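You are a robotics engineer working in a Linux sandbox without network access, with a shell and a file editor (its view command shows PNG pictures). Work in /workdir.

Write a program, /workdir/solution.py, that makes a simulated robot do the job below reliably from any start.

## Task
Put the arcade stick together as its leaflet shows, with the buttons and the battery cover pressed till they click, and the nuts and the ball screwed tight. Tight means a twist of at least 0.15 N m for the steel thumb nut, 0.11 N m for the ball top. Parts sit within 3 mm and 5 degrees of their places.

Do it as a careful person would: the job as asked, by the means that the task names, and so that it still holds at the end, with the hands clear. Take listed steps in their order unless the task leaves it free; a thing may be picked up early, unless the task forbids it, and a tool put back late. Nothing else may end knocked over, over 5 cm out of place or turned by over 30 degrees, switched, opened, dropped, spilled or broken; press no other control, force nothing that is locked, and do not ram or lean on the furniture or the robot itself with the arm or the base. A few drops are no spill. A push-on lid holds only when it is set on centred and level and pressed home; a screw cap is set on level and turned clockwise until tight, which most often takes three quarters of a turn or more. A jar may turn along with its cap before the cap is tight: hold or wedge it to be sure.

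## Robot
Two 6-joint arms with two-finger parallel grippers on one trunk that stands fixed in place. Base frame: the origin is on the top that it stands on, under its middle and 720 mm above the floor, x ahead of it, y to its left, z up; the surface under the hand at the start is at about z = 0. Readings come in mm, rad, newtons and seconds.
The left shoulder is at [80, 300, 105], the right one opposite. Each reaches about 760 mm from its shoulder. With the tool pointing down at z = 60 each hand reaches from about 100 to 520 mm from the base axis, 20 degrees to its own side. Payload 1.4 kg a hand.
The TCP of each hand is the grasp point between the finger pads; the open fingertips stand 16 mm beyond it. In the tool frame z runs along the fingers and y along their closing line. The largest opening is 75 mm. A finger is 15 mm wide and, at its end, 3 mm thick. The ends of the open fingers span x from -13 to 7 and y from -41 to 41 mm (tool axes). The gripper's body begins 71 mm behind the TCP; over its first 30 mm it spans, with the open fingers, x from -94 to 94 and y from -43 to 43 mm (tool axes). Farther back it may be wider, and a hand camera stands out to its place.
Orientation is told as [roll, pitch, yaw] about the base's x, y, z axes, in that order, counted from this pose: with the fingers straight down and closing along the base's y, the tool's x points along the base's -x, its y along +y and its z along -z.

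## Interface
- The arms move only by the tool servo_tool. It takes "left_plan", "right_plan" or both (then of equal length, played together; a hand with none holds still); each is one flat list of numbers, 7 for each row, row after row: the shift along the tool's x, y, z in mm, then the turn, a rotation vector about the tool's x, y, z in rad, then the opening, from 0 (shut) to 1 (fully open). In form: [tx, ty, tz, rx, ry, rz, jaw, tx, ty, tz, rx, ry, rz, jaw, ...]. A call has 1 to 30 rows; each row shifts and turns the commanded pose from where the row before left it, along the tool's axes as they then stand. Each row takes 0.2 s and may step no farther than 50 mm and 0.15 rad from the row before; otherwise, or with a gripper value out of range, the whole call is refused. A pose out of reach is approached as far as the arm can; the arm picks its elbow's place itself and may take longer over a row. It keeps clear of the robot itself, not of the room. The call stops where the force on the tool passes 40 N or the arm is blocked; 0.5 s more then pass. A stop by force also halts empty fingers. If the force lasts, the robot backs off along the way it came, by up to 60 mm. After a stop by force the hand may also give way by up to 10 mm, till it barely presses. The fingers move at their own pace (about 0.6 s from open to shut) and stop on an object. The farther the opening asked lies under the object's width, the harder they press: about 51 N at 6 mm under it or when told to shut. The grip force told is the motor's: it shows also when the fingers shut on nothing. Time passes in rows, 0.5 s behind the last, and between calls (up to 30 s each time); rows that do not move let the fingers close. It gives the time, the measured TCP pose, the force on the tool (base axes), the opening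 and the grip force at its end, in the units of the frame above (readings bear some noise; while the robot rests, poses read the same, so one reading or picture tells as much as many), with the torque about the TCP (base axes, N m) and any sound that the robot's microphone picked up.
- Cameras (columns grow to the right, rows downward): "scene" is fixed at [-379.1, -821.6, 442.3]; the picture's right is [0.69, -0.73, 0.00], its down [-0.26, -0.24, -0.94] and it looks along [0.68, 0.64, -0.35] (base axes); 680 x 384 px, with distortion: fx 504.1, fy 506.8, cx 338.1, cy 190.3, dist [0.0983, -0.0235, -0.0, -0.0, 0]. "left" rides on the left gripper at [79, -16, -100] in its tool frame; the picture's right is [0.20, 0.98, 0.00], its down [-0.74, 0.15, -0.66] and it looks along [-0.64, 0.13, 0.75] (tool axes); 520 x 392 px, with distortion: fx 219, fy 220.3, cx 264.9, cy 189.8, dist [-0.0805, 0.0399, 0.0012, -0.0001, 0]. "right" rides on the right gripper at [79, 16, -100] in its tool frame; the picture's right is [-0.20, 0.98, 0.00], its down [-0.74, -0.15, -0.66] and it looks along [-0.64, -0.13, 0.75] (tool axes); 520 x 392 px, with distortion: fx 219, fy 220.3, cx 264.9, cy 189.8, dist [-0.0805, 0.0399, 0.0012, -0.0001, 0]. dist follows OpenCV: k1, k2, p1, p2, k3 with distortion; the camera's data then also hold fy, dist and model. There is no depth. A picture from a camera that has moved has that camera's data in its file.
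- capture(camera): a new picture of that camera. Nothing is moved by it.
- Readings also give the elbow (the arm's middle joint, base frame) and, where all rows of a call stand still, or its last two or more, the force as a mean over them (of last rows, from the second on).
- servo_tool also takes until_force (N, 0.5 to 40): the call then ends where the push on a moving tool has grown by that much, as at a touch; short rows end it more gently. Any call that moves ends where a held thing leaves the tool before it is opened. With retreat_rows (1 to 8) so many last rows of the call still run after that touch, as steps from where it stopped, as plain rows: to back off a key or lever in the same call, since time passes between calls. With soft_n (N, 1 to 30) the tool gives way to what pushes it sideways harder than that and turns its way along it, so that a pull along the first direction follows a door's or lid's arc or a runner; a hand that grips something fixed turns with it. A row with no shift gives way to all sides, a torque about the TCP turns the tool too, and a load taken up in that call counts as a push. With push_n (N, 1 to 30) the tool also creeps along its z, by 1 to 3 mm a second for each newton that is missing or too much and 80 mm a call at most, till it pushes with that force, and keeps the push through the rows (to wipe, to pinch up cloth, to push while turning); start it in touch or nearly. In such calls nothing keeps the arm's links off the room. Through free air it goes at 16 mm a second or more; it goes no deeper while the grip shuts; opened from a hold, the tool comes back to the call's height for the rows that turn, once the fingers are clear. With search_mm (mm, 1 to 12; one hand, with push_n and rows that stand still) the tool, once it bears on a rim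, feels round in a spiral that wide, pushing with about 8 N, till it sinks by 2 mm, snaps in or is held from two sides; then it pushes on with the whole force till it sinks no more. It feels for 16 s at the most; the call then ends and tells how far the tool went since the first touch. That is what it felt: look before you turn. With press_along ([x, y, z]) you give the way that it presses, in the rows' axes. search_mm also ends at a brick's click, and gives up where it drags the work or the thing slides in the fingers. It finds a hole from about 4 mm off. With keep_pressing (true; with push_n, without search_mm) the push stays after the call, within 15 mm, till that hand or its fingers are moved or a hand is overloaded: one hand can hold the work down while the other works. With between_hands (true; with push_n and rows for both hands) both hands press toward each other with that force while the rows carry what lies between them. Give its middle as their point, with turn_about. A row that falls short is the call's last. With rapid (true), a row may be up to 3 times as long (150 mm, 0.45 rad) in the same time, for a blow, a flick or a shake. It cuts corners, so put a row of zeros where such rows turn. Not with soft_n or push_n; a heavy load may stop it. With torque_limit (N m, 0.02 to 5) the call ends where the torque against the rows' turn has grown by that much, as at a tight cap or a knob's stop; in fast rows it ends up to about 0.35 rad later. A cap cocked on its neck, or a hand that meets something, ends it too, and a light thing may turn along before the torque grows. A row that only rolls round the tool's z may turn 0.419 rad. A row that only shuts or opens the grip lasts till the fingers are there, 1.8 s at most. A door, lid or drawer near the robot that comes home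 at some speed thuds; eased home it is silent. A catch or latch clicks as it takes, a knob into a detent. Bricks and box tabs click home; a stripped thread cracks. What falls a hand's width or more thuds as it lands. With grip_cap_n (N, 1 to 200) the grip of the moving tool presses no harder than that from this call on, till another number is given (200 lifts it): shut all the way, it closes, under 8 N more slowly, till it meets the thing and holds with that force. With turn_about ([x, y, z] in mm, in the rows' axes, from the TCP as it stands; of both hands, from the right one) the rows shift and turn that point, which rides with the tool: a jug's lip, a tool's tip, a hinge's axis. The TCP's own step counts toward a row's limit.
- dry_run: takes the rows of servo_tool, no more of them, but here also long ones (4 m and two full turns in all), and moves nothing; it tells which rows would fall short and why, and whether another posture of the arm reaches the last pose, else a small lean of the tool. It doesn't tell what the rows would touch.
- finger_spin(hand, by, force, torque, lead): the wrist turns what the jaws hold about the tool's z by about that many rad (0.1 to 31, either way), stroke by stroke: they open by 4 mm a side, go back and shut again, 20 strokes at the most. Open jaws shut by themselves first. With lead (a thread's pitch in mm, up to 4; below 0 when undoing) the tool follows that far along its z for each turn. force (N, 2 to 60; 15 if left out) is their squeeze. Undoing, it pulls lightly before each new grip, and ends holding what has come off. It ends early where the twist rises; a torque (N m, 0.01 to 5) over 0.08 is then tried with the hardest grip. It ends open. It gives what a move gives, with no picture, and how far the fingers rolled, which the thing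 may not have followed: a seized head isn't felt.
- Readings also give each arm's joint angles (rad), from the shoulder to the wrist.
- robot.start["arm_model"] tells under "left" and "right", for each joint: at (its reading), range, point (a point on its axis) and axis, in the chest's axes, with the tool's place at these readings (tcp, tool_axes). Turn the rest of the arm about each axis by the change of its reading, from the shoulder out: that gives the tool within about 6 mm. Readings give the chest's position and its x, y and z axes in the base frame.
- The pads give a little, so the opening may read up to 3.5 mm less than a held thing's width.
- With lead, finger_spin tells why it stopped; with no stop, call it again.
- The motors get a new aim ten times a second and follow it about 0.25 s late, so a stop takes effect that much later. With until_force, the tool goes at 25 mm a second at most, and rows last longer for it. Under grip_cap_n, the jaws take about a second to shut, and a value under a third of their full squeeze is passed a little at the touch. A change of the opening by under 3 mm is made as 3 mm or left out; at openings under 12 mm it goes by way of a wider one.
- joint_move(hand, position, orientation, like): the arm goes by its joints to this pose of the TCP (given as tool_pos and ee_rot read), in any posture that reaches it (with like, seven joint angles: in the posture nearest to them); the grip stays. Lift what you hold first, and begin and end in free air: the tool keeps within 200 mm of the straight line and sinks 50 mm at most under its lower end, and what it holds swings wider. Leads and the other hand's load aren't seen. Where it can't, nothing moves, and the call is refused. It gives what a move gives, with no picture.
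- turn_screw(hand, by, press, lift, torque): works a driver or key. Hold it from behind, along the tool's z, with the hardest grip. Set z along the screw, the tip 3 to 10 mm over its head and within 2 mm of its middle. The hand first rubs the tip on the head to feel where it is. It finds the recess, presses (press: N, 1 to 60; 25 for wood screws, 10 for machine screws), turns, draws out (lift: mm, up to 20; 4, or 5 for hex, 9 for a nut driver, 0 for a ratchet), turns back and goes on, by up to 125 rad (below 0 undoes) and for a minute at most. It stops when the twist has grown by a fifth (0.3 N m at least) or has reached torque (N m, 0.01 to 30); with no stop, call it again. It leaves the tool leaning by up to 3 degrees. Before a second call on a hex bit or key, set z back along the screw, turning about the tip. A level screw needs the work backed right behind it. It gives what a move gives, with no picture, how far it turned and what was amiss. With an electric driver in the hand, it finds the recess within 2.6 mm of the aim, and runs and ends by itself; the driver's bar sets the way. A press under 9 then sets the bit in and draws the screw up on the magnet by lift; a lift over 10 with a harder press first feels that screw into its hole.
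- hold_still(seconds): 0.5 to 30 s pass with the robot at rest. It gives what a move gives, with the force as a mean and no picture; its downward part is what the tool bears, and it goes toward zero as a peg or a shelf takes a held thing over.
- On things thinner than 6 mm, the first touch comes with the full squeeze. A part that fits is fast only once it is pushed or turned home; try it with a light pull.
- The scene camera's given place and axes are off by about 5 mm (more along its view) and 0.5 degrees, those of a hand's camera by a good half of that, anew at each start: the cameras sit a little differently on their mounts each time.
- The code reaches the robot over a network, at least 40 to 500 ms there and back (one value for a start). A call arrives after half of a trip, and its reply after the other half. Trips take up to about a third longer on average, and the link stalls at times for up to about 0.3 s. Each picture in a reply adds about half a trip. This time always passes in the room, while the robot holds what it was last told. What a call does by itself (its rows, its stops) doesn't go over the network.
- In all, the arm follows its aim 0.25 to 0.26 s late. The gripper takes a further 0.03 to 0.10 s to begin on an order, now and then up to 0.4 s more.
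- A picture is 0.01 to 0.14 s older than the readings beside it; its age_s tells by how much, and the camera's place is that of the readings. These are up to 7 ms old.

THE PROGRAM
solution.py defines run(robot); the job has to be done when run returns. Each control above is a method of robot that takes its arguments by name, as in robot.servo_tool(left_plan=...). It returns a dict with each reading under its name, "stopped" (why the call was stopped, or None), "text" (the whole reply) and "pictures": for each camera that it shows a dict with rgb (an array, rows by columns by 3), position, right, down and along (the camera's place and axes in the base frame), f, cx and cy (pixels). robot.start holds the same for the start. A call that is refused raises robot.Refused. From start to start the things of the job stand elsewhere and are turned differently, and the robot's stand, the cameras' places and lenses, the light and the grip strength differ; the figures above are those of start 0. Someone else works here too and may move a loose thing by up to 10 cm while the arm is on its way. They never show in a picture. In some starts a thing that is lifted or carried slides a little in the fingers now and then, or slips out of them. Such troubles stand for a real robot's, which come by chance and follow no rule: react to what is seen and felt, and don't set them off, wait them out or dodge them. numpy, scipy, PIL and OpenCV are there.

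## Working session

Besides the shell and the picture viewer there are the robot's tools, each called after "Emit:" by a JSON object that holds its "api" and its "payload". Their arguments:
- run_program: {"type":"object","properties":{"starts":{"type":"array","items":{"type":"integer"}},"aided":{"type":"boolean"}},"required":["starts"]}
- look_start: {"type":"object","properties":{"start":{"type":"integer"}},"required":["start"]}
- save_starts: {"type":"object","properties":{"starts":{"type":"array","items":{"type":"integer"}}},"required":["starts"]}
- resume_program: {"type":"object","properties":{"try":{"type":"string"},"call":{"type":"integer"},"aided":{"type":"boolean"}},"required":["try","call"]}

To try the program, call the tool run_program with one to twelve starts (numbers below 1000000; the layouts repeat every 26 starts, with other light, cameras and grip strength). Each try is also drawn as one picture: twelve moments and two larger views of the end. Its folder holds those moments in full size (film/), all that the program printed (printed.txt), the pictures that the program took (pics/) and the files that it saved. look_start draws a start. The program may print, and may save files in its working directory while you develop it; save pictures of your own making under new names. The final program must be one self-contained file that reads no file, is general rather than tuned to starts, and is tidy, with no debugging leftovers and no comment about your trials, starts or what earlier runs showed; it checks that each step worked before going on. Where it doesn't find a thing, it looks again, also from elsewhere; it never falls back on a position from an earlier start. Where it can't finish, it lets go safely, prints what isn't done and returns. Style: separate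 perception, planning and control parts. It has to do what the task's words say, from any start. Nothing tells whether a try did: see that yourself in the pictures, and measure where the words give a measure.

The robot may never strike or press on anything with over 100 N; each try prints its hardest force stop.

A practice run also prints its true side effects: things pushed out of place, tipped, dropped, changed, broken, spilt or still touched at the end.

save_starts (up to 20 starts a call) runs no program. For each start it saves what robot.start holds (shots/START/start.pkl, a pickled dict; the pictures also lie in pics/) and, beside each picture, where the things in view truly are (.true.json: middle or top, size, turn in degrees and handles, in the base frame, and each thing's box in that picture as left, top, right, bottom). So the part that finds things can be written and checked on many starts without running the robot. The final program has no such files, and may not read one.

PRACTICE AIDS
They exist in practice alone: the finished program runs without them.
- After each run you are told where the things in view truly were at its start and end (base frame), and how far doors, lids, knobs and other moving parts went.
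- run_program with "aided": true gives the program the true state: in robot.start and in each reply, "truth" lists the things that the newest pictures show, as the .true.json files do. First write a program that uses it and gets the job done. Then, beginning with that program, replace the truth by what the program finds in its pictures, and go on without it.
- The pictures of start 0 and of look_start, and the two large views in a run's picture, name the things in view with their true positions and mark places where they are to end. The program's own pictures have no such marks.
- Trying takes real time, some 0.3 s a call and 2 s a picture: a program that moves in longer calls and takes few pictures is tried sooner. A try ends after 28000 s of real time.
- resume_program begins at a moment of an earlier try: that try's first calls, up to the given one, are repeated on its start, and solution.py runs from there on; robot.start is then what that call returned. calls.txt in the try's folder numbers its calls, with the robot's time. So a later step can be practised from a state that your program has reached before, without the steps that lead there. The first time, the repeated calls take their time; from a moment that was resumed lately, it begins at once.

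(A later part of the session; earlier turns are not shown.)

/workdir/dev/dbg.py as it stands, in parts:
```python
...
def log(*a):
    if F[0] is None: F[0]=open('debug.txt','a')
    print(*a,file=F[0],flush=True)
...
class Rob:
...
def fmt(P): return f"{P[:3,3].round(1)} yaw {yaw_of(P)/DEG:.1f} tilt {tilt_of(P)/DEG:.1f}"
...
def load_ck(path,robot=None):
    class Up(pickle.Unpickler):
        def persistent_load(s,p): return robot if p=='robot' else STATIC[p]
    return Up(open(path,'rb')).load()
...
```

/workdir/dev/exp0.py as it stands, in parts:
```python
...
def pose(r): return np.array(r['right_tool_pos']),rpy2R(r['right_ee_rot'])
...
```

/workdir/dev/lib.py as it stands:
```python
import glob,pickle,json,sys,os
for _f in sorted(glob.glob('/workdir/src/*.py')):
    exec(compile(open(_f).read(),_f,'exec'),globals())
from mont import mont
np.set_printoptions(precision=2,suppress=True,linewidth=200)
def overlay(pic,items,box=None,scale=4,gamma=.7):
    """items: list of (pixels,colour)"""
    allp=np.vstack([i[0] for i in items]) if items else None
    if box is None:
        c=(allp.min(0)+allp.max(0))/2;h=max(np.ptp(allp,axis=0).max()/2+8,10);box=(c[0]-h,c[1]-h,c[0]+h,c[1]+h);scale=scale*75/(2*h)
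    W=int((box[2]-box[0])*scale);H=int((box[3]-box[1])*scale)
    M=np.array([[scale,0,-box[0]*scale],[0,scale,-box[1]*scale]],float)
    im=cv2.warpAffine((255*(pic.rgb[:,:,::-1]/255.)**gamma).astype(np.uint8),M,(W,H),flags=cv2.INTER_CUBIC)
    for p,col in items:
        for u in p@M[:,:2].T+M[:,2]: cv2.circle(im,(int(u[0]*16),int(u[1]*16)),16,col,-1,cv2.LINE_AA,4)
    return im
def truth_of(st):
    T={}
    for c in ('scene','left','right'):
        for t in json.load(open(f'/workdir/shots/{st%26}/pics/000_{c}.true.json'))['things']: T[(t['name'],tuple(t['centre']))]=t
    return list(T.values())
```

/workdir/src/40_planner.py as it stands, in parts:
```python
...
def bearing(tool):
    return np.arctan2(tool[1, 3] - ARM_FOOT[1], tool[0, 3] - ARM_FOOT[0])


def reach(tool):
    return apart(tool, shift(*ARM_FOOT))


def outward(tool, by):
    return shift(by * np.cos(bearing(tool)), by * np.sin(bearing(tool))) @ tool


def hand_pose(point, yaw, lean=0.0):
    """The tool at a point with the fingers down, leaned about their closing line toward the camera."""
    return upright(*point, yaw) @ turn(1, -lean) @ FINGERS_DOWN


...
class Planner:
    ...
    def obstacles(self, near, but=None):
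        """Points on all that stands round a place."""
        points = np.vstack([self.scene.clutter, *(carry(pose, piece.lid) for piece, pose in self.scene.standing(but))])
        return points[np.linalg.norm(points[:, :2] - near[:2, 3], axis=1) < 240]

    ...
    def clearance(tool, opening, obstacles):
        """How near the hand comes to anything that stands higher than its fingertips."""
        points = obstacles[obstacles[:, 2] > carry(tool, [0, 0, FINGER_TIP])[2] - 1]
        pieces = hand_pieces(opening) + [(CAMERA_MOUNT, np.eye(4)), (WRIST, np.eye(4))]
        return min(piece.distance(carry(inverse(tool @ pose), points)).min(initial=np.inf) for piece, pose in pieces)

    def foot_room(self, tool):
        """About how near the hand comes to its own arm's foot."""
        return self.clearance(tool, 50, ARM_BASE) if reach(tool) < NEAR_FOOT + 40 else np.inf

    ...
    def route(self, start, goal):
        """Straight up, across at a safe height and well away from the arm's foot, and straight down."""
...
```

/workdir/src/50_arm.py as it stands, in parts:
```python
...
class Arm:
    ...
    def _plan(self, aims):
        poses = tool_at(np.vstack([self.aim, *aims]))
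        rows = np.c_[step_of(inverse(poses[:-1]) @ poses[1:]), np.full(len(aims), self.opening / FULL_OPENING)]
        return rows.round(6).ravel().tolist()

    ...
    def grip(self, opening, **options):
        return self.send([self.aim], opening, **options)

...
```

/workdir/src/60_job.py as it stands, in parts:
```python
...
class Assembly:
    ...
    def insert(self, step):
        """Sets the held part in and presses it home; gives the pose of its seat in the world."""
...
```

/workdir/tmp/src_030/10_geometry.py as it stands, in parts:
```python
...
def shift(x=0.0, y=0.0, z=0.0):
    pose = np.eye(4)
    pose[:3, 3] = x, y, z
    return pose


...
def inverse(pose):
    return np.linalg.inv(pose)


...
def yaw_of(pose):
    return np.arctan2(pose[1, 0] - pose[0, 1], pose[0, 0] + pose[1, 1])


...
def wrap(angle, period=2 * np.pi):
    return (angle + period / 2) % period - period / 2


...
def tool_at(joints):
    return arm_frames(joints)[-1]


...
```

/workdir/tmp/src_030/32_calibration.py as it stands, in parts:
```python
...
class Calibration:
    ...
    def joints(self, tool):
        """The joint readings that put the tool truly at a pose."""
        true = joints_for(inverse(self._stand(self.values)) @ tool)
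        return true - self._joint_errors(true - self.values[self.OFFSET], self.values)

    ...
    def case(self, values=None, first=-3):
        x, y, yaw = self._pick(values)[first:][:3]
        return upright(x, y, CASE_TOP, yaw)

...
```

Emit:
{"api": "run_program", "payload": {"starts": [1,2,3,10,12,16,18,24], "aided": true}}

```text
start 1: the program ran to its end; ended at 1291 s after 2186 calls; force stops 0; side effects: none; picture: runs/032_start1/film.png
truly, at the start (base frame, mm): arcade stick case middle [298.0, -205.0, 32.0], turned -92.0 degrees; joystick unit middle [438.0, -155.0, 38.0], turned 0.0 degrees; shaft sleeve middle [325.0, -33.0, 17.0], turned -103.0 degrees; dust washer middle [144.0, -14.0, 6.0], turned -67.0 degrees; battery pack middle [116.0, -416.0, 17.0], turned -75.0 degrees; battery cover middle [164.0, -283.0, 7.0], turned -82.0 degrees; white arcade button middle [197.0, -517.0, 14.0], turned -61.0 degrees; white arcade button middle [337.0, -528.0, 14.0], turned -105.0 degrees; red arcade button middle [285.0, -394.0, 14.0], turned -76.0 degrees; yellow arcade button middle [337.0, -447.0, 14.0], turned -88.0 degrees; green arcade button middle [352.0, -382.0, 14.0], turned -90.0 degrees; blue arcade button middle [222.0, -437.0, 14.0], turned -116.0 degrees; orange arcade button middle [430.0, -356.0, 14.0], turned -60.0 degrees; purple arcade button middle [389.0, -436.0, 14.0], turned -93.0 degrees; steel thumb nut middle [303.0, 33.0, 5.0], turned -127.0 degrees; steel thumb nut middle [425.0, 43.0, 5.0], turned -82.0 degrees
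truly, at the end (base frame, mm): arcade stick case middle [298.0, -205.0, 32.0], turned -92.0 degrees; joystick unit middle [438.0, -155.0, 38.0], turned 0.0 degrees; shaft sleeve middle [325.0, -33.0, 17.0], turned -103.0 degrees; dust washer middle [144.0, -14.0, 6.0], turned -67.0 degrees; battery pack middle [357.0, -194.0, 39.0], turned 88.0 degrees; battery cover middle [164.0, -283.0, 7.0], turned -82.0 degrees; white arcade button middle [197.0, -517.0, 14.0], turned -61.0 degrees; white arcade button middle [337.0, -528.0, 14.0], turned -105.0 degrees; red arcade button middle [285.0, -394.0, 14.0], turned -76.0 degrees; yellow arcade button middle [337.0, -447.0, 14.0], turned -88.0 degrees; green arcade button middle [352.0, -382.0, 14.0], turned -90.0 degrees; blue arcade button middle [222.0, -437.0, 14.0], turned -116.0 degrees; orange arcade button middle [430.0, -356.0, 14.0], turned -60.0 degrees; purple arcade button middle [389.0, -436.0, 14.0], turned -93.0 degrees; steel thumb nut middle [303.0, 33.0, 5.0], turned -127.0 degrees; steel thumb nut middle [425.0, 43.0, 5.0], turned -82.0 degrees
Trying again: the hand finds no way to a place.
Trying again: the hand finds no way to a place.
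Trying again: the hand finds no way to a place.
Trying again: the hand finds no way to a place.
Trying again: the hand finds no way to a place.
Trying again: the hand finds no way to a place.
GAVEUP the battery cover could not be set in
The arcade stick is put together.
clock 1290.9 calls 2186

start 2: the program ran to its end; ended at 217 s after 181 calls; force stops 0; side effects: none; picture: runs/032_start2/film.png
truly, at the start (base frame, mm): arcade stick case middle [292.0, -161.0, 32.0], turned -97.0 degrees; joystick unit middle [475.0, -178.0, 38.0], turned -7.0 degrees; shaft sleeve middle [466.0, -29.0, 17.0], turned -113.0 degrees; dust washer middle [263.0, 84.0, 6.0], turned -95.0 degrees; battery pack middle [254.0, -441.0, 17.0], turned -112.0 degrees; white arcade button middle [366.0, -478.0, 14.0], turned -90.0 degrees; white arcade button middle [475.0, -480.0, 14.0], turned -87.0 degrees; red arcade button middle [264.0, -355.0, 14.0], turned -112.0 degrees; yellow arcade button middle [393.0, -408.0, 14.0], turned -68.0 degrees; green arcade button middle [374.0, -343.0, 14.0], turned -74.0 degrees; blue arcade button middle [318.0, -416.0, 14.0], turned -82.0 degrees; orange arcade button middle [467.0, -292.0, 14.0], turned -121.0 degrees; purple arcade button middle [454.0, -390.0, 14.0], turned -95.0 degrees; steel thumb nut middle [355.0, 103.0, 5.0], turned -93.0 degrees; steel thumb nut middle [424.0, 61.0, 5.0], turned -65.0 degrees; ball top middle [499.0, 28.0, 16.0], turned -87.0 degrees
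truly, at the end (base frame, mm): arcade stick case middle [292.0, -161.0, 32.0], turned -97.0 degrees; joystick unit middle [475.0, -178.0, 38.0], turned -7.0 degrees; shaft sleeve middle [466.0, -29.0, 17.0], turned -113.0 degrees; dust washer middle [263.0, 84.0, 6.0], turned -95.0 degrees; battery cover middle [352.0, -154.0, 53.0], turned -97.0 degrees; white arcade button middle [366.0, -478.0, 14.0], turned -90.0 degrees; white arcade button middle [475.0, -480.0, 14.0], turned -87.0 degrees; red arcade button middle [264.0, -355.0, 14.0], turned -112.0 degrees; yellow arcade button middle [393.0, -408.0, 14.0], turned -68.0 degrees; green arcade button middle [374.0, -343.0, 14.0], turned -74.0 degrees; blue arcade button middle [318.0, -416.0, 14.0], turned -82.0 degrees; orange arcade button middle [467.0, -292.0, 14.0], turned -121.0 degrees; purple arcade button middle [454.0, -390.0, 14.0], turned -95.0 degrees; steel thumb nut middle [355.0, 103.0, 5.0], turned -93.0 degrees; steel thumb nut middle [424.0, 61.0, 5.0], turned -65.0 degrees; ball top middle [499.0, 28.0, 16.0], turned -87.0 degrees
The arcade stick is put together.
clock 217.2 calls 181

start 3: the program ran to its end; ended at 150 s after 109 calls; force stops 0; side effects: none; picture: runs/032_start3/film.png
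truly, at the start (base frame, mm): arcade stick case middle [272.0, -206.0, 32.0], turned -99.0 degrees; joystick unit middle [440.0, -150.0, 38.0], turned 1.0 degrees; shaft sleeve middle [224.0, -13.0, 17.0], turned -78.0 degrees; dust washer middle [107.0, -83.0, 6.0], turned -61.0 degrees; battery pack middle [132.0, -405.0, 17.0], turned -74.0 degrees; battery cover middle [213.0, -453.0, 7.0], turned -104.0 degrees; white arcade button middle [288.0, -505.0, 14.0], turned -122.0 degrees; white arcade button middle [443.0, -414.0, 14.0], turned -52.0 degrees; red arcade button middle [288.0, -392.0, 14.0], turned -95.0 degrees; yellow arcade button middle [360.0, -451.0, 14.0], turned -94.0 degrees; green arcade button middle [359.0, -388.0, 14.0], turned -89.0 degrees; blue arcade button middle [297.0, -447.0, 14.0], turned -105.0 degrees; orange arcade button middle [427.0, -332.0, 14.0], turned -104.0 degrees; purple arcade button middle [450.0, -476.0, 14.0], turned -81.0 degrees; steel thumb nut middle [231.0, 62.0, 5.0], turned -112.0 degrees; steel thumb nut middle [289.0, 62.0, 5.0], turned -74.0 degrees
truly, at the end (base frame, mm): arcade stick case middle [272.0, -206.0, 32.0], turned -99.0 degrees; joystick unit middle [440.0, -150.0, 38.0], turned 1.0 degrees; shaft sleeve middle [224.0, -13.0, 17.0], turned -78.0 degrees; dust washer middle [107.0, -83.0, 6.0], turned -61.0 degrees; battery cover middle [332.0, -201.0, 53.0], turned 81.0 degrees; white arcade button middle [288.0, -505.0, 14.0], turned -122.0 degrees; white arcade button middle [443.0, -414.0, 14.0], turned -52.0 degrees; red arcade button middle [288.0, -392.0, 14.0], turned -95.0 degrees; yellow arcade button middle [360.0, -451.0, 14.0], turned -94.0 degrees; green arcade button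 middle [359.0, -388.0, 14.0], turned -89.0 degrees; blue arcade button middle [297.0, -447.0, 14.0], turned -105.0 degrees; orange arcade button middle [427.0, -332.0, 14.0], turned -104.0 degrees; purple arcade button middle [450.0, -476.0, 14.0], turned -81.0 degrees; steel thumb nut middle [231.0, 62.0, 5.0], turned -112.0 degrees; steel thumb nut middle [289.0, 62.0, 5.0], turned -74.0 degrees; cover plate middle [408.0, 350.0, 7.0], turned -90.0 degrees
The arcade stick is put together.
clock 149.9 calls 109

start 10: the program ran to its end; ended at 137 s after 90 calls; force stops 0; side effects: none; picture: runs/032_start10/film.png
truly, at the start (base frame, mm): arcade stick case middle [336.0, -203.0, 32.0], turned -91.0 degrees; joystick unit middle [472.0, -136.0, 38.0], turned 3.0 degrees; shaft sleeve middle [333.0, -11.0, 17.0], turned -64.0 degrees; dust washer middle [196.0, -34.0, 6.0], turned -60.0 degrees; battery pack middle [243.0, -500.0, 17.0], turned -100.0 degrees; battery cover middle [179.0, -365.0, 7.0], turned -74.0 degrees; white arcade button middle [331.0, -518.0, 14.0], turned -94.0 degrees; white arcade button middle [535.0, -456.0, 14.0], turned -72.0 degrees; red arcade button middle [342.0, -378.0, 14.0], turned -80.0 degrees; yellow arcade button middle [394.0, -464.0, 14.0], turned -88.0 degrees; green arcade button middle [409.0, -391.0, 14.0], turned -97.0 degrees; blue arcade button middle [309.0, -452.0, 14.0], turned -85.0 degrees; orange arcade button middle [499.0, -297.0, 14.0], turned -87.0 degrees; purple arcade button middle [495.0, -388.0, 14.0], turned -97.0 degrees; steel thumb nut middle [408.0, -11.0, 5.0], turned -101.0 degrees; steel thumb nut middle [362.0, 31.0, 5.0], turned -78.0 degrees
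truly, at the end (base frame, mm): arcade stick case middle [336.0, -203.0, 32.0], turned -91.0 degrees; joystick unit middle [472.0, -136.0, 38.0], turned 3.0 degrees; shaft sleeve middle [333.0, -11.0, 17.0], turned -64.0 degrees; dust washer middle [196.0, -34.0, 6.0], turned -60.0 degrees; battery cover middle [395.0, -189.0, 53.0], turned 89.0 degrees; white arcade button middle [331.0, -518.0, 14.0], turned -94.0 degrees; white arcade button middle [535.0, -456.0, 14.0], turned -72.0 degrees; red arcade button middle [342.0, -378.0, 14.0], turned -80.0 degrees; yellow arcade button middle [394.0, -464.0, 14.0], turned -88.0 degrees; green arcade button middle [409.0, -391.0, 14.0], turned -97.0 degrees; blue arcade button middle [309.0, -452.0, 14.0], turned -85.0 degrees; orange arcade button middle [499.0, -297.0, 14.0], turned -87.0 degrees; purple arcade button middle [495.0, -388.0, 14.0], turned -97.0 degrees; steel thumb nut middle [408.0, -11.0, 5.0], turned -101.0 degrees; steel thumb nut middle [362.0, 31.0, 5.0], turned -78.0 degrees; ball top middle [456.0, 12.0, 16.0], turned -85.0 degrees
The arcade stick is put together.
clock 136.6 calls 90

start 12: the program ran to its end; ended at 164 s after 158 calls; force stops 0; side effects: none; picture: runs/032_start12/film.png
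truly, at the start (base frame, mm): arcade stick case middle [275.0, -202.0, 32.0], turned -95.0 degrees; joystick unit middle [418.0, -188.0, 38.0], turned -2.0 degrees; shaft sleeve middle [421.0, -104.0, 17.0], turned -81.0 degrees; dust washer middle [234.0, -14.0, 6.0], turned -105.0 degrees; battery pack middle [125.0, -371.0, 17.0], turned -103.0 degrees; battery cover middle [207.0, -424.0, 7.0], turned -82.0 degrees; white arcade button middle [367.0, -405.0, 14.0], turned -100.0 degrees; white arcade button middle [358.0, -536.0, 14.0], turned -95.0 degrees; red arcade button middle [269.0, -392.0, 14.0], turned -70.0 degrees; yellow arcade button middle [350.0, -463.0, 14.0], turned -87.0 degrees; green arcade button middle [438.0, -306.0, 14.0], turned -102.0 degrees; blue arcade button middle [264.0, -492.0, 14.0], turned -99.0 degrees; orange arcade button middle [449.0, -387.0, 14.0], turned -85.0 degrees; purple arcade button middle [496.0, -460.0, 14.0], turned -70.0 degrees; steel thumb nut middle [289.0, 31.0, 5.0], turned -100.0 degrees; steel thumb nut middle [354.0, 6.0, 5.0], turned -119.0 degrees
truly, at the end (base frame, mm): arcade stick case middle [275.0, -202.0, 32.0], turned -95.0 degrees; joystick unit middle [418.0, -188.0, 38.0], turned -2.0 degrees; shaft sleeve middle [421.0, -104.0, 17.0], turned -81.0 degrees; dust washer middle [234.0, -14.0, 6.0], turned -105.0 degrees; battery cover middle [335.0, -193.0, 53.0], turned 85.0 degrees; white arcade button middle [367.0, -405.0, 14.0], turned -100.0 degrees; white arcade button middle [358.0, -536.0, 14.0], turned -95.0 degrees; red arcade button middle [269.0, -392.0, 14.0], turned -70.0 degrees; yellow arcade button middle [350.0, -463.0, 14.0], turned -87.0 degrees; green arcade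 button middle [438.0, -306.0, 14.0], turned -102.0 degrees; blue arcade button middle [264.0, -492.0, 14.0], turned -99.0 degrees; orange arcade button middle [449.0, -387.0, 14.0], turned -85.0 degrees; purple arcade button middle [496.0, -460.0, 14.0], turned -70.0 degrees; steel thumb nut middle [289.0, 31.0, 5.0], turned -100.0 degrees; steel thumb nut middle [354.0, 6.0, 5.0], turned -119.0 degrees; ball top middle [411.0, -33.0, 16.0], turned -96.0 degrees
The arcade stick is put together.
clock 164.2 calls 158

start 16: the program ran to its end; ended at 133 s after 90 calls; force stops 0; side effects: none; picture: runs/032_start16/film.png
truly, at the start (base frame, mm): arcade stick case middle [305.0, -206.0, 32.0], turned -85.0 degrees; joystick unit middle [492.0, -185.0, 38.0], turned -1.0 degrees; shaft sleeve middle [319.0, -4.0, 17.0], turned -101.0 degrees; dust washer middle [212.0, -14.0, 6.0], turned -102.0 degrees; battery pack middle [147.0, -399.0, 17.0], turned -71.0 degrees; battery cover middle [263.0, -411.0, 7.0], turned -69.0 degrees; white arcade button middle [474.0, -509.0, 14.0], turned -94.0 degrees; white arcade button middle [367.0, -526.0, 14.0], turned -72.0 degrees; red arcade button middle [331.0, -393.0, 14.0], turned -82.0 degrees; yellow arcade button middle [389.0, -457.0, 14.0], turned -86.0 degrees; green arcade button middle [401.0, -390.0, 14.0], turned -108.0 degrees; blue arcade button middle [308.0, -485.0, 14.0], turned -85.0 degrees; orange arcade button middle [456.0, -282.0, 14.0], turned -81.0 degrees; purple arcade button middle [477.0, -427.0, 14.0], turned -54.0 degrees; steel thumb nut middle [282.0, 42.0, 5.0], turned -67.0 degrees; steel thumb nut middle [468.0, -91.0, 5.0], turned -113.0 degrees
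truly, at the end (base frame, mm): arcade stick case middle [305.0, -206.0, 32.0], turned -85.0 degrees; joystick unit middle [492.0, -185.0, 38.0], turned -1.0 degrees; shaft sleeve middle [319.0, -4.0, 17.0], turned -101.0 degrees; dust washer middle [212.0, -14.0, 6.0], turned -102.0 degrees; battery cover middle [363.0, -187.0, 53.0], turned 95.0 degrees; white arcade button middle [474.0, -509.0, 14.0], turned -94.0 degrees; white arcade button middle [367.0, -526.0, 14.0], turned -72.0 degrees; red arcade button middle [331.0, -393.0, 14.0], turned -82.0 degrees; yellow arcade button middle [389.0, -457.0, 14.0], turned -86.0 degrees; green arcade button middle [401.0, -390.0, 14.0], turned -108.0 degrees; blue arcade button middle [308.0, -485.0, 14.0], turned -85.0 degrees; orange arcade button middle [456.0, -282.0, 14.0], turned -81.0 degrees; purple arcade button middle [477.0, -427.0, 14.0], turned -54.0 degrees; steel thumb nut middle [282.0, 42.0, 5.0], turned -67.0 degrees; steel thumb nut middle [468.0, -91.0, 5.0], turned -113.0 degrees; ball top middle [461.0, 16.0, 16.0], turned -98.0 degrees
The arcade stick is put together.
clock 133.0 calls 90

start 18: the program ran to its end; ended at 154 s after 100 calls; force stops 0; side effects: none; picture: runs/032_start18/film.png
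truly, at the start (base frame, mm): arcade stick case middle [269.0, -215.0, 32.0], turned -93.0 degrees; joystick unit middle [423.0, -147.0, 38.0], turned 0.0 degrees; shaft sleeve middle [223.0, -39.0, 17.0], turned -111.0 degrees; dust washer middle [111.0, -31.0, 6.0], turned -53.0 degrees; battery pack middle [126.0, -398.0, 17.0], turned -58.0 degrees; battery cover middle [216.0, -426.0, 7.0], turned -109.0 degrees; white arcade button middle [301.0, -515.0, 14.0], turned -83.0 degrees; white arcade button middle [400.0, -489.0, 14.0], turned -118.0 degrees; red arcade button middle [281.0, -395.0, 14.0], turned -74.0 degrees; yellow arcade button middle [344.0, -458.0, 14.0], turned -83.0 degrees; green arcade button middle [439.0, -273.0, 14.0], turned -120.0 degrees; blue arcade button middle [279.0, -465.0, 14.0], turned -86.0 degrees; orange arcade button middle [391.0, -394.0, 14.0], turned -113.0 degrees; purple arcade button middle [483.0, -467.0, 14.0], turned -111.0 degrees; steel thumb nut middle [271.0, -10.0, 5.0], turned -84.0 degrees; steel thumb nut middle [334.0, 45.0, 5.0], turned -93.0 degrees
truly, at the end (base frame, mm): arcade stick case middle [269.0, -215.0, 32.0], turned -93.0 degrees; joystick unit middle [423.0, -147.0, 38.0], turned 0.0 degrees; shaft sleeve middle [223.0, -39.0, 17.0], turned -111.0 degrees; dust washer middle [111.0, -31.0, 6.0], turned -53.0 degrees; battery cover middle [329.0, -205.0, 53.0], turned 87.0 degrees; white arcade button middle [301.0, -515.0, 14.0], turned -83.0 degrees; white arcade button middle [400.0, -489.0, 14.0], turned -118.0 degrees; red arcade button middle [281.0, -395.0, 14.0], turned -74.0 degrees; yellow arcade button middle [344.0, -458.0, 14.0], turned -83.0 degrees; green arcade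 button middle [439.0, -273.0, 14.0], turned -120.0 degrees; blue arcade button middle [279.0, -465.0, 14.0], turned -86.0 degrees; orange arcade button middle [391.0, -394.0, 14.0], turned -113.0 degrees; purple arcade button middle [483.0, -467.0, 14.0], turned -111.0 degrees; steel thumb nut middle [271.0, -10.0, 5.0], turned -84.0 degrees; steel thumb nut middle [334.0, 45.0, 5.0], turned -93.0 degrees; ball top middle [380.0, -25.0, 16.0], turned -76.0 degrees
The arcade stick is put together.
clock 154.0 calls 100

start 24: the program ran to its end; ended at 127 s after 87 calls; force stops 0; side effects: none; picture: runs/032_start24/film.png
truly, at the start (base frame, mm): arcade stick case middle [336.0, -145.0, 32.0], turned -93.0 degrees; joystick unit middle [481.0, -113.0, 38.0], turned 0.0 degrees; shaft sleeve middle [494.0, 6.0, 17.0], turned -106.0 degrees; dust washer middle [198.0, 10.0, 6.0], turned -64.0 degrees; battery pack middle [191.0, -464.0, 17.0], turned -101.0 degrees; battery cover middle [274.0, -386.0, 7.0], turned -86.0 degrees; white arcade button middle [278.0, -479.0, 14.0], turned -79.0 degrees; white arcade button middle [330.0, -490.0, 14.0], turned -91.0 degrees; red arcade button middle [343.0, -335.0, 14.0], turned -95.0 degrees; yellow arcade button middle [402.0, -397.0, 14.0], turned -82.0 degrees; green arcade button middle [473.0, -232.0, 14.0], turned -120.0 degrees; blue arcade button middle [329.0, -406.0, 14.0], turned -91.0 degrees; orange arcade button middle [482.0, -323.0, 14.0], turned -64.0 degrees; purple arcade button middle [500.0, -407.0, 14.0], turned -94.0 degrees; steel thumb nut middle [221.0, 107.0, 5.0], turned -68.0 degrees; ball top middle [449.0, 67.0, 16.0], turned -60.0 degrees
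truly, at the end (base frame, mm): arcade stick case middle [336.0, -145.0, 32.0], turned -93.0 degrees; joystick unit middle [481.0, -113.0, 38.0], turned 0.0 degrees; shaft sleeve middle [494.0, 6.0, 17.0], turned -106.0 degrees; dust washer middle [198.0, 10.0, 6.0], turned -64.0 degrees; battery cover middle [396.0, -134.0, 53.0], turned -94.0 degrees; white arcade button middle [278.0, -479.0, 14.0], turned -79.0 degrees; white arcade button middle [330.0, -490.0, 14.0], turned -91.0 degrees; red arcade button middle [343.0, -335.0, 14.0], turned -95.0 degrees; yellow arcade button middle [402.0, -397.0, 14.0], turned -82.0 degrees; green arcade button middle [473.0, -232.0, 14.0], turned -120.0 degrees; blue arcade button middle [329.0, -406.0, 14.0], turned -91.0 degrees; orange arcade button middle [482.0, -323.0, 14.0], turned -64.0 degrees; purple arcade button middle [500.0, -407.0, 14.0], turned -94.0 degrees; steel thumb nut middle [221.0, 107.0, 5.0], turned -68.0 degrees; ball top middle [449.0, 67.0, 16.0], turned -60.0 degrees; rocker module middle [368.0, 195.0, 19.0], turned -90.0 degrees
The arcade stick is put together.
clock 127.4 calls 87
```

```bash
cd /workdir; OMP_NUM_THREADS=1 python dev/sm.py -v 032 2>&1 | cut -c1-260; grep -h 'grasp at' runs/032_start{2,12}/debug.txt; grep -c may_pass runs/032_start*/debug.txt
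```

```text
032_start1 end t 1291 survey ['16 / 16']
   0 battery pack   r18 l-0 c46 PLANS4 g0.93 set(1.4 -2.3) in1 [-0.5 -0.3 -8.6] |1x NEW battery pack [  41. -499.] 1.00; |1x LOST battery pack;
   1 battery cover  |1x GAVEUP the battery cover could not be set in |1326x may_pass False #75 r 99 73.4 |7x TROUBLE the hand finds no way to a place
032_start2 end t 217 survey ['16 / 16']
   0 battery pack   r-75 l-0 c21 g0.96 set(0.8 0.5) in1 [ 0.1 0.3 -7.8]
   1 battery cover  r47 l-0 c33 PLANS4 g0.63 g0.87 set(0.6 -1.0) inFAIL2 [-1. -0.2 7.9] set(0.3 -0.7) inFAIL2 [ 0.3 -0.2 7.7] set(0.4 -1.0) inFAIL2 [ 0.8 -0.9 7.4] set(0.6 0.7) in1 [-0.1 -0.5 3.1] snap F20.1 z-3.2 |1x SETDOWN [ 118.7 -104.2    0. ] yaw 120.0 t
032_start3 end t 150 survey ['16 / 16']
   0 battery pack   r-21 l-8 c36 g1.00 set(0.3 0.2) in1 [-0. -0.4 -9.4]
   1 battery cover  r-60 l-0 c23 g0.83 set(0.4 -0.1) inFAIL1 [-2.1 0.8 8.9] set(1.1 -0.4) inFAIL1 [0.7 0.1 8.3] set(0.2 -0.4) in1 [ 1. -0.4 0.9] snap F19.5 z-1.5
032_start10 end t 137 survey ['16 / 16']
   0 battery pack   r-55 l-0 c39 g1.00 set(1.6 -2.2) in1 [-0.2 -0. -7.8]
   1 battery cover  r-48 l-0 c31 g0.71 set(0.5 -0.2) in1 [-1.9 -0.3 2.5] snap F22.8 z-2.9 |1x SLID [-0.46 -0.12 19.37] axis [ 1.5 -0.1] 
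032_start12 end t 164 survey ['16 / 16']
   0 battery pack   r-47 l-0 c70 PLANS4 g0.88 set(0.3 -0.6) in1 [ -1. -0.7 -10.4] |40x may_pass False #39 r 89 42.0 |1x NEW battery pack [ 153. -451.] 0.84; |1x LOST battery pack;
   1 battery cover  r-43 l-0 c18 g0.88 set(0.8 0.5) in1 [-0.3 -0. 1.2] snap F19.4 z-1.9
032_start16 end t 133 survey ['16 / 16']
   0 battery pack   r-25 l-8 c61 g0.99 set(0.7 -0.8) in1 [ 0.3 0.1 -9.1]
   1 battery cover  r-41 l-0 c25 g0.76 set(0.4 0.2) in1 [-0.3 0.5 0.5] snap F21.7 z-2.6 |1x SLID [-0.92  0.07 19.18] axis [ 2.4 -0.2] 
032_start18 end t 154 survey ['16 / 16']
   0 battery pack   r5 l-16 c42 g1.00 set(0.6 -1.4) in1 [ 0.4 0.5 -8.8]
   1 battery cover  r-66 l-0 c27 g0.88 set(1.1 -0.3) inFAIL2 [ 0.1 -0. 7.1] set(0.3 0.1) in1 [1.7 0.1 2. ] snap F19.8 z-3.5
032_start24 end t 127 survey ['16 / 16']
   0 battery pack   r-51 l8 c32 g1.00 set(0.5 0.5) in1 [-0.2 1.3 -9.5]
   1 battery cover  r26 l-0 c13 g0.58 set(0.4 0.6) in1 [-0.3 0.6 2.8] snap F20.1 z-2.5
  grasp at [ 244. -443.] roll -75 lean -0 clear 21 strain 0.0 r 233 foot 90 skew 0 off [0. 0.] 
  grasp at [ 244. -443.] roll -75 lean -0 clear 21 strain 0.0 r 233 foot 90 skew 0 off [0. 0.] 
  grasp at [ 129. -239.] roll -37 lean 8 clear 11 strain 0.0 r 94 foot 2 skew 15 off [ 0. -5.] AWKWARD
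  grasp at [ 130. -238.] roll -42 lean -0 clear 9 strain 0.0 r 90 foot 4 skew 15 off [0. 5.] AWKWARD
  grasp at [ 119. -104.] roll 47 lean -0 clear 32 strain 0.0 r 204 foot 40 skew 0 off [0. 0.] 
  grasp at [ 118. -100.] roll 47 lean -0 clear 33 strain 0.0 r 209 foot 40 skew 0 off [-0.  0.] 
  grasp at [ 130. -369.] roll 28 lean -24 clear 14 strain 0.0 r 111 foot 6 skew 0 off [ 0. -9.] AWKWARD
  grasp at [ 130. -369.] roll 28 lean -24 clear 14 strain 0.0 r 111 foot 6 skew 0 off [ 0. -9.] AWKWARD
  grasp at [ 153. -451.] roll -47 lean -0 clear 72 strain 0.0 r 177 foot 28 skew 0 off [0. 0.] 
  grasp at [ 153. -450.] roll -47 lean -0 clear 70 strain 0.0 r 176 foot 27 skew 0 off [0. 0.] 
  grasp at [ 213. -422.] roll -43 lean -0 clear 19 strain 0.0 r 196 foot 50 skew 0 off [0. 0.] 
  grasp at [ 213. -421.] roll -43 lean -0 clear 18 strain 0.0 r 195 foot 50 skew 0 off [0. 0.] 
runs/032_start1/debug.txt:1330
runs/032_start10/debug.txt:2
runs/032_start12/debug.txt:46
runs/032_start16/debug.txt:2
runs/032_start18/debug.txt:4
runs/032_start2/debug.txt:47
runs/032_start24/debug.txt:2
runs/032_start3/debug.txt:4
```

```bash
cd /workdir; grep CHECKPOINT runs/032_start1/debug.txt | head -3; cat > solution.py <<'E'
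import sys
sys.path.insert(0,'/workdir/dev')
import dbg
from dbg import *
def run(robot):
    rob=Rob(robot);j,N[0]=load_ck('/workdir/runs/032_start1/ck_1.pkl',rob)
    pl=j.planner;O=[]
    t=[t for t in j.scene.loose if t.kind is COVER][0]
    back=inverse(t.pose);log(fmt(t.pose),fmt(j.calibration.case()))
    def test(T,op):
        poses=pl.route(j.arm.tool,T)+[outward(T,-4)]
        J=[j.calibration.joints(p) for p in poses]
        if min(map(joint_room,J))<=0: return 'reach'
        arm=j.arm
        if abs(op-arm.opening)>3: arm.grip(op)
        aims=[arm.aim]
        for goal in J: aims+=list(np.linspace(aims[-1],goal+arm.bias,int(np.abs(goal-aims[-1]).max()/0.6)+2)[1:])
        x=robot.dry_run(right_plan=arm._plan(aims[1:][-30:]))['text']
        m=re.search(r'\(row (\d+): (.*?); short by (\S+) mm',x)
        return 'OK' if 'fall short' not in x else '%s/%d z%.0f %s %s'%(m[1],len(aims)-1,tool_at(aims[int(m[1])])[2,3],m[2][-10:],m[3]) if m else x[:100]
    def desc(T):
        r=back@T
        return 'r%.0f b%.0f roll%.0f lean%.0f cl%.0f foot%.0f'%(reach(T),bearing(T)/DEG,wrap(yaw_of(T@FINGERS_DOWN)-bearing(T))/DEG,-np.arcsin(r[2,0])/DEG,min(99,pl.clearance(T,0,pl.obstacles(t.pose,t))),pl.foot_room(T))
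    for out in (0,10):
      for lean in (-16,-8,0,10):
        for roll in (-100,-80,-60,-50,-40,-30,40,50,60,70,80,100):
            T=outward(hand_pose((*t.pose[:2,3],13),bearing(t.pose)+roll*DEG,lean*DEG),out)@shift(z=-13.3)
            log('D',desc(T),test(T,0))
E
```

```text
CHECKPOINT ck_0 call 37
CHECKPOINT ck_1 call 73
```

```bash
cd /workdir; sed -n 70,78p runs/032_start1/calls.txt
```

```text
70 107.5 s servo_tool
71 108.3 s servo_tool
72 109.2 s servo_tool
73 110.5 s servo_tool
74 112.3 s servo_tool
75 112.6 s dry_run
76 114.1 s servo_tool
77 114.3 s dry_run
78 114.5 s dry_run
```

Emit:
{"api": "resume_program", "payload": {"try": "032_start1", "call": 73, "aided": true}}

```text
start 1: the program ran to its end; ended at 131 s after 97 calls; force stops 0; side effects: none; picture: runs/033_start1/film.png
truly, at the start (base frame, mm): arcade stick case middle [298.0, -205.0, 32.0], turned -92.0 degrees; joystick unit middle [438.0, -155.0, 38.0], turned 0.0 degrees; shaft sleeve middle [325.0, -33.0, 17.0], turned -103.0 degrees; dust washer middle [144.0, -14.0, 6.0], turned -67.0 degrees; battery pack middle [116.0, -416.0, 17.0], turned -75.0 degrees; battery cover middle [164.0, -283.0, 7.0], turned -82.0 degrees; white arcade button middle [197.0, -517.0, 14.0], turned -61.0 degrees; white arcade button middle [337.0, -528.0, 14.0], turned -105.0 degrees; red arcade button middle [285.0, -394.0, 14.0], turned -76.0 degrees; yellow arcade button middle [337.0, -447.0, 14.0], turned -88.0 degrees; green arcade button middle [352.0, -382.0, 14.0], turned -90.0 degrees; blue arcade button middle [222.0, -437.0, 14.0], turned -116.0 degrees; orange arcade button middle [430.0, -356.0, 14.0], turned -60.0 degrees; purple arcade button middle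 [389.0, -436.0, 14.0], turned -93.0 degrees; steel thumb nut middle [303.0, 33.0, 5.0], turned -127.0 degrees; steel thumb nut middle [425.0, 43.0, 5.0], turned -82.0 degrees
truly, at the end (base frame, mm): arcade stick case middle [298.0, -205.0, 32.0], turned -92.0 degrees; joystick unit middle [438.0, -155.0, 38.0], turned 0.0 degrees; shaft sleeve middle [325.0, -33.0, 17.0], turned -103.0 degrees; dust washer middle [144.0, -14.0, 6.0], turned -67.0 degrees; battery pack middle [357.0, -194.0, 39.0], turned 88.0 degrees; battery cover middle [164.0, -283.0, 7.0], turned -82.0 degrees; white arcade button middle [197.0, -517.0, 14.0], turned -61.0 degrees; white arcade button middle [337.0, -528.0, 14.0], turned -105.0 degrees; red arcade button middle [285.0, -394.0, 14.0], turned -76.0 degrees; orange arcade button middle [430.0, -356.0, 14.0], turned -60.0 degrees; purple arcade button middle [389.0, -436.0, 14.0], turned -93.0 degrees; steel thumb nut middle [303.0, 33.0, 5.0], turned -127.0 degrees; steel thumb nut middle [425.0, 43.0, 5.0], turned -82.0 degrees; ball top middle [412.0, -24.0, 16.0], turned -93.0 degrees; cover plate middle [408.0, 350.0, 7.0], turned -90.0 degrees; switchboard base middle [303.0, 350.0, 37.0], turned -90.0 degrees
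```

```bash
cd /workdir; head -1 runs/033_start1/debug.txt;  grep -E '^D' runs/033_start1/debug.txt | cut -c3-150 | sed "s/bot's body//" | paste - - | column -t -s$'\t'
```

```text
[ 152.5 -288.1    0. ] yaw 98.0 tilt 0.0 [ 286.1 -211.    46. ] yaw -92.4 tilt 0.0bash: column: command not found
```

```bash
cd /workdir; grep -E '^D' runs/033_start1/debug.txt | cut -c3-150 | sed "s/bot's body//" | paste - - 
```

```text
r93 b5 roll-98 lean-16 cl28 foot-5 12/14 z51  8.0	r94 b5 roll-78 lean-16 cl10 foot5 OK
r95 b5 roll-58 lean-16 cl1 foot14 OK	r96 b6 roll-48 lean-16 cl-3 foot15 OK
r96 b6 roll-39 lean-16 cl-2 foot5 OK	r96 b6 roll-29 lean-16 cl-3 foot0 OK
r96 b9 roll39 lean-16 cl0 foot-11 10/12 z47  20.0	r96 b9 roll48 lean-16 cl4 foot-6 9/11 z47  15.0
r95 b9 roll58 lean-16 cl9 foot1 10/11 z27  20.0	r95 b9 roll68 lean-16 cl14 foot8 OK
r94 b10 roll78 lean-16 cl18 foot5 OK	r93 b10 roll98 lean-16 cl27 foot-6 9/11 z48  7.0
r93 b6 roll-99 lean-8 cl30 foot-6 13/15 z53  6.0	r94 b6 roll-79 lean-8 cl14 foot1 13/14 z32  12.0
r94 b6 roll-59 lean-8 cl7 foot9 OK	r94 b7 roll-49 lean-8 cl3 foot14 OK
r95 b7 roll-39 lean-8 cl2 foot4 OK	r95 b7 roll-29 lean-8 cl1 foot-6 OK
r95 b8 roll39 lean-8 cl6 foot-16 9/11 z49  29.0	r94 b8 roll49 lean-8 cl10 foot-9 9/11 z49  20.0
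r94 b8 roll59 lean-8 cl15 foot1 OK	r94 b8 roll69 lean-8 cl21 foot2 OK
r94 b8 roll79 lean-8 cl30 foot1 OK	r93 b8 roll99 lean-8 cl26 foot-6 9/11 z50  7.0
r93 b7 roll-100 lean-0 cl31 foot-10 13/15 z54  4.0	r93 b7 roll-80 lean-0 cl20 foot-4 13/14 z33  22.0
r93 b7 roll-60 lean-0 cl13 foot1 OK	r93 b7 roll-50 lean-0 cl10 foot7 OK
r93 b7 roll-40 lean-0 cl8 foot4 OK	r93 b7 roll-30 lean-0 cl7 foot-9 OK
r93 b7 roll40 lean-0 cl12 foot-20 8/11 z81  5.0	r93 b7 roll50 lean-0 cl16 foot-9 9/11 z51  17.0
r93 b7 roll60 lean-0 cl20 foot1 OK	r93 b7 roll70 lean-0 cl27 foot-0 10/11 z32  15.0
r93 b7 roll80 lean-0 cl31 foot-4 11/12 z32  19.0	r93 b7 roll100 lean-0 cl24 foot-10 9/11 z52  5.0
r94 b9 roll-101 lean10 cl27 foot-14 14/15 z34  17.0	r93 b9 roll-81 lean10 cl26 foot-8 12/14 z54  7.0
r92 b9 roll-61 lean10 cl19 foot-7 12/14 z54  8.0	r92 b8 roll-51 lean10 cl18 foot-3 13/14 z34  23.0
r92 b8 roll-41 lean10 cl16 foot-2 12/13 z34  6.0	r91 b8 roll-31 lean10 cl15 foot-9 OK
r92 b6 roll41 lean10 cl19 foot-18 8/11 z84  8.0	r92 b6 roll51 lean10 cl22 foot-9 9/11 z54  6.0
r92 b6 roll61 lean10 cl26 foot-7 9/11 z54  12.0	r92 b6 roll71 lean10 cl32 foot-7 9/11 z54  12.0
r93 b6 roll81 lean10 cl27 foot-8 10/12 z54  5.0	r94 b6 roll101 lean10 cl21 foot-14 11/12 z33  19.0
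r103 b5 roll-98 lean-16 cl19 foot4 OK	r104 b5 roll-78 lean-16 cl3 foot11 OK
r105 b6 roll-58 lean-16 cl-3 foot21 OK	r106 b6 roll-48 lean-16 cl-3 foot23 OK
r106 b6 roll-39 lean-16 cl-3 foot11 OK	r106 b6 roll-29 lean-16 cl-3 foot5 OK
r106 b9 roll39 lean-16 cl-3 foot-4 10/12 z47  8.0	r106 b9 roll48 lean-16 cl-2 foot1 10/11 z27  22.0
r105 b9 roll58 lean-16 cl3 foot10 OK	r105 b9 roll68 lean-16 cl8 foot15 OK
r104 b9 roll78 lean-16 cl17 foot11 OK	r103 b9 roll98 lean-16 cl21 foot-2 OK
r103 b6 roll-99 lean-8 cl23 foot4 15/15 z33  3.0	r104 b6 roll-79 lean-8 cl9 foot6 OK
r104 b6 roll-59 lean-8 cl2 foot14 OK	r104 b7 roll-49 lean-8 cl-1 foot19 OK
r105 b7 roll-39 lean-8 cl-1 foot10 OK	r105 b7 roll-29 lean-8 cl-1 foot-1 OK
r105 b8 roll39 lean-8 cl2 foot-9 9/11 z49  22.0	r104 b8 roll49 lean-8 cl4 foot-1 10/11 z29  23.0
r104 b8 roll59 lean-8 cl9 foot10 OK	r104 b8 roll69 lean-8 cl14 foot12 OK
r104 b8 roll79 lean-8 cl23 foot6 OK	r103 b8 roll99 lean-8 cl19 foot2 OK
r103 b7 roll-100 lean-0 cl22 foot-1 OK	r103 b7 roll-80 lean-0 cl14 foot6 OK
r103 b7 roll-60 lean-0 cl6 foot10 OK	r103 b7 roll-50 lean-0 cl4 foot14 OK
r103 b7 roll-40 lean-0 cl2 foot10 OK	r103 b7 roll-30 lean-0 cl1 foot-4 OK
r103 b7 roll40 lean-0 cl6 foot-14 9/11 z51  29.0	r103 b7 roll50 lean-0 cl9 foot-1 10/11 z31  4.0
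r103 b7 roll60 lean-0 cl13 foot10 OK	r103 b7 roll70 lean-0 cl19 foot5 OK
r103 b7 roll80 lean-0 cl22 foot6 OK	r103 b7 roll100 lean-0 cl17 foot-1 OK
r104 b9 roll-101 lean10 cl20 foot-5 OK	r103 b9 roll-81 lean10 cl19 foot2 14/14 z34  3.0
r102 b8 roll-61 lean10 cl12 foot1 14/14 z34  5.0	r102 b8 roll-51 lean10 cl10 foot3 OK
r101 b8 roll-41 lean10 cl9 foot5 OK	r101 b8 roll-31 lean10 cl9 foot-4 OK
r101 b7 roll41 lean10 cl12 foot-14 8/11 z84  4.0	r102 b6 roll51 lean10 cl14 foot-1 10/11 z33  10.0
r102 b6 roll61 lean10 cl19 foot1 OK	r102 b6 roll71 lean10 cl24 foot0 OK
r103 b6 roll81 lean10 cl21 foot2 OK	r104 b6 roll101 lean10 cl14 foot-5 OK
```

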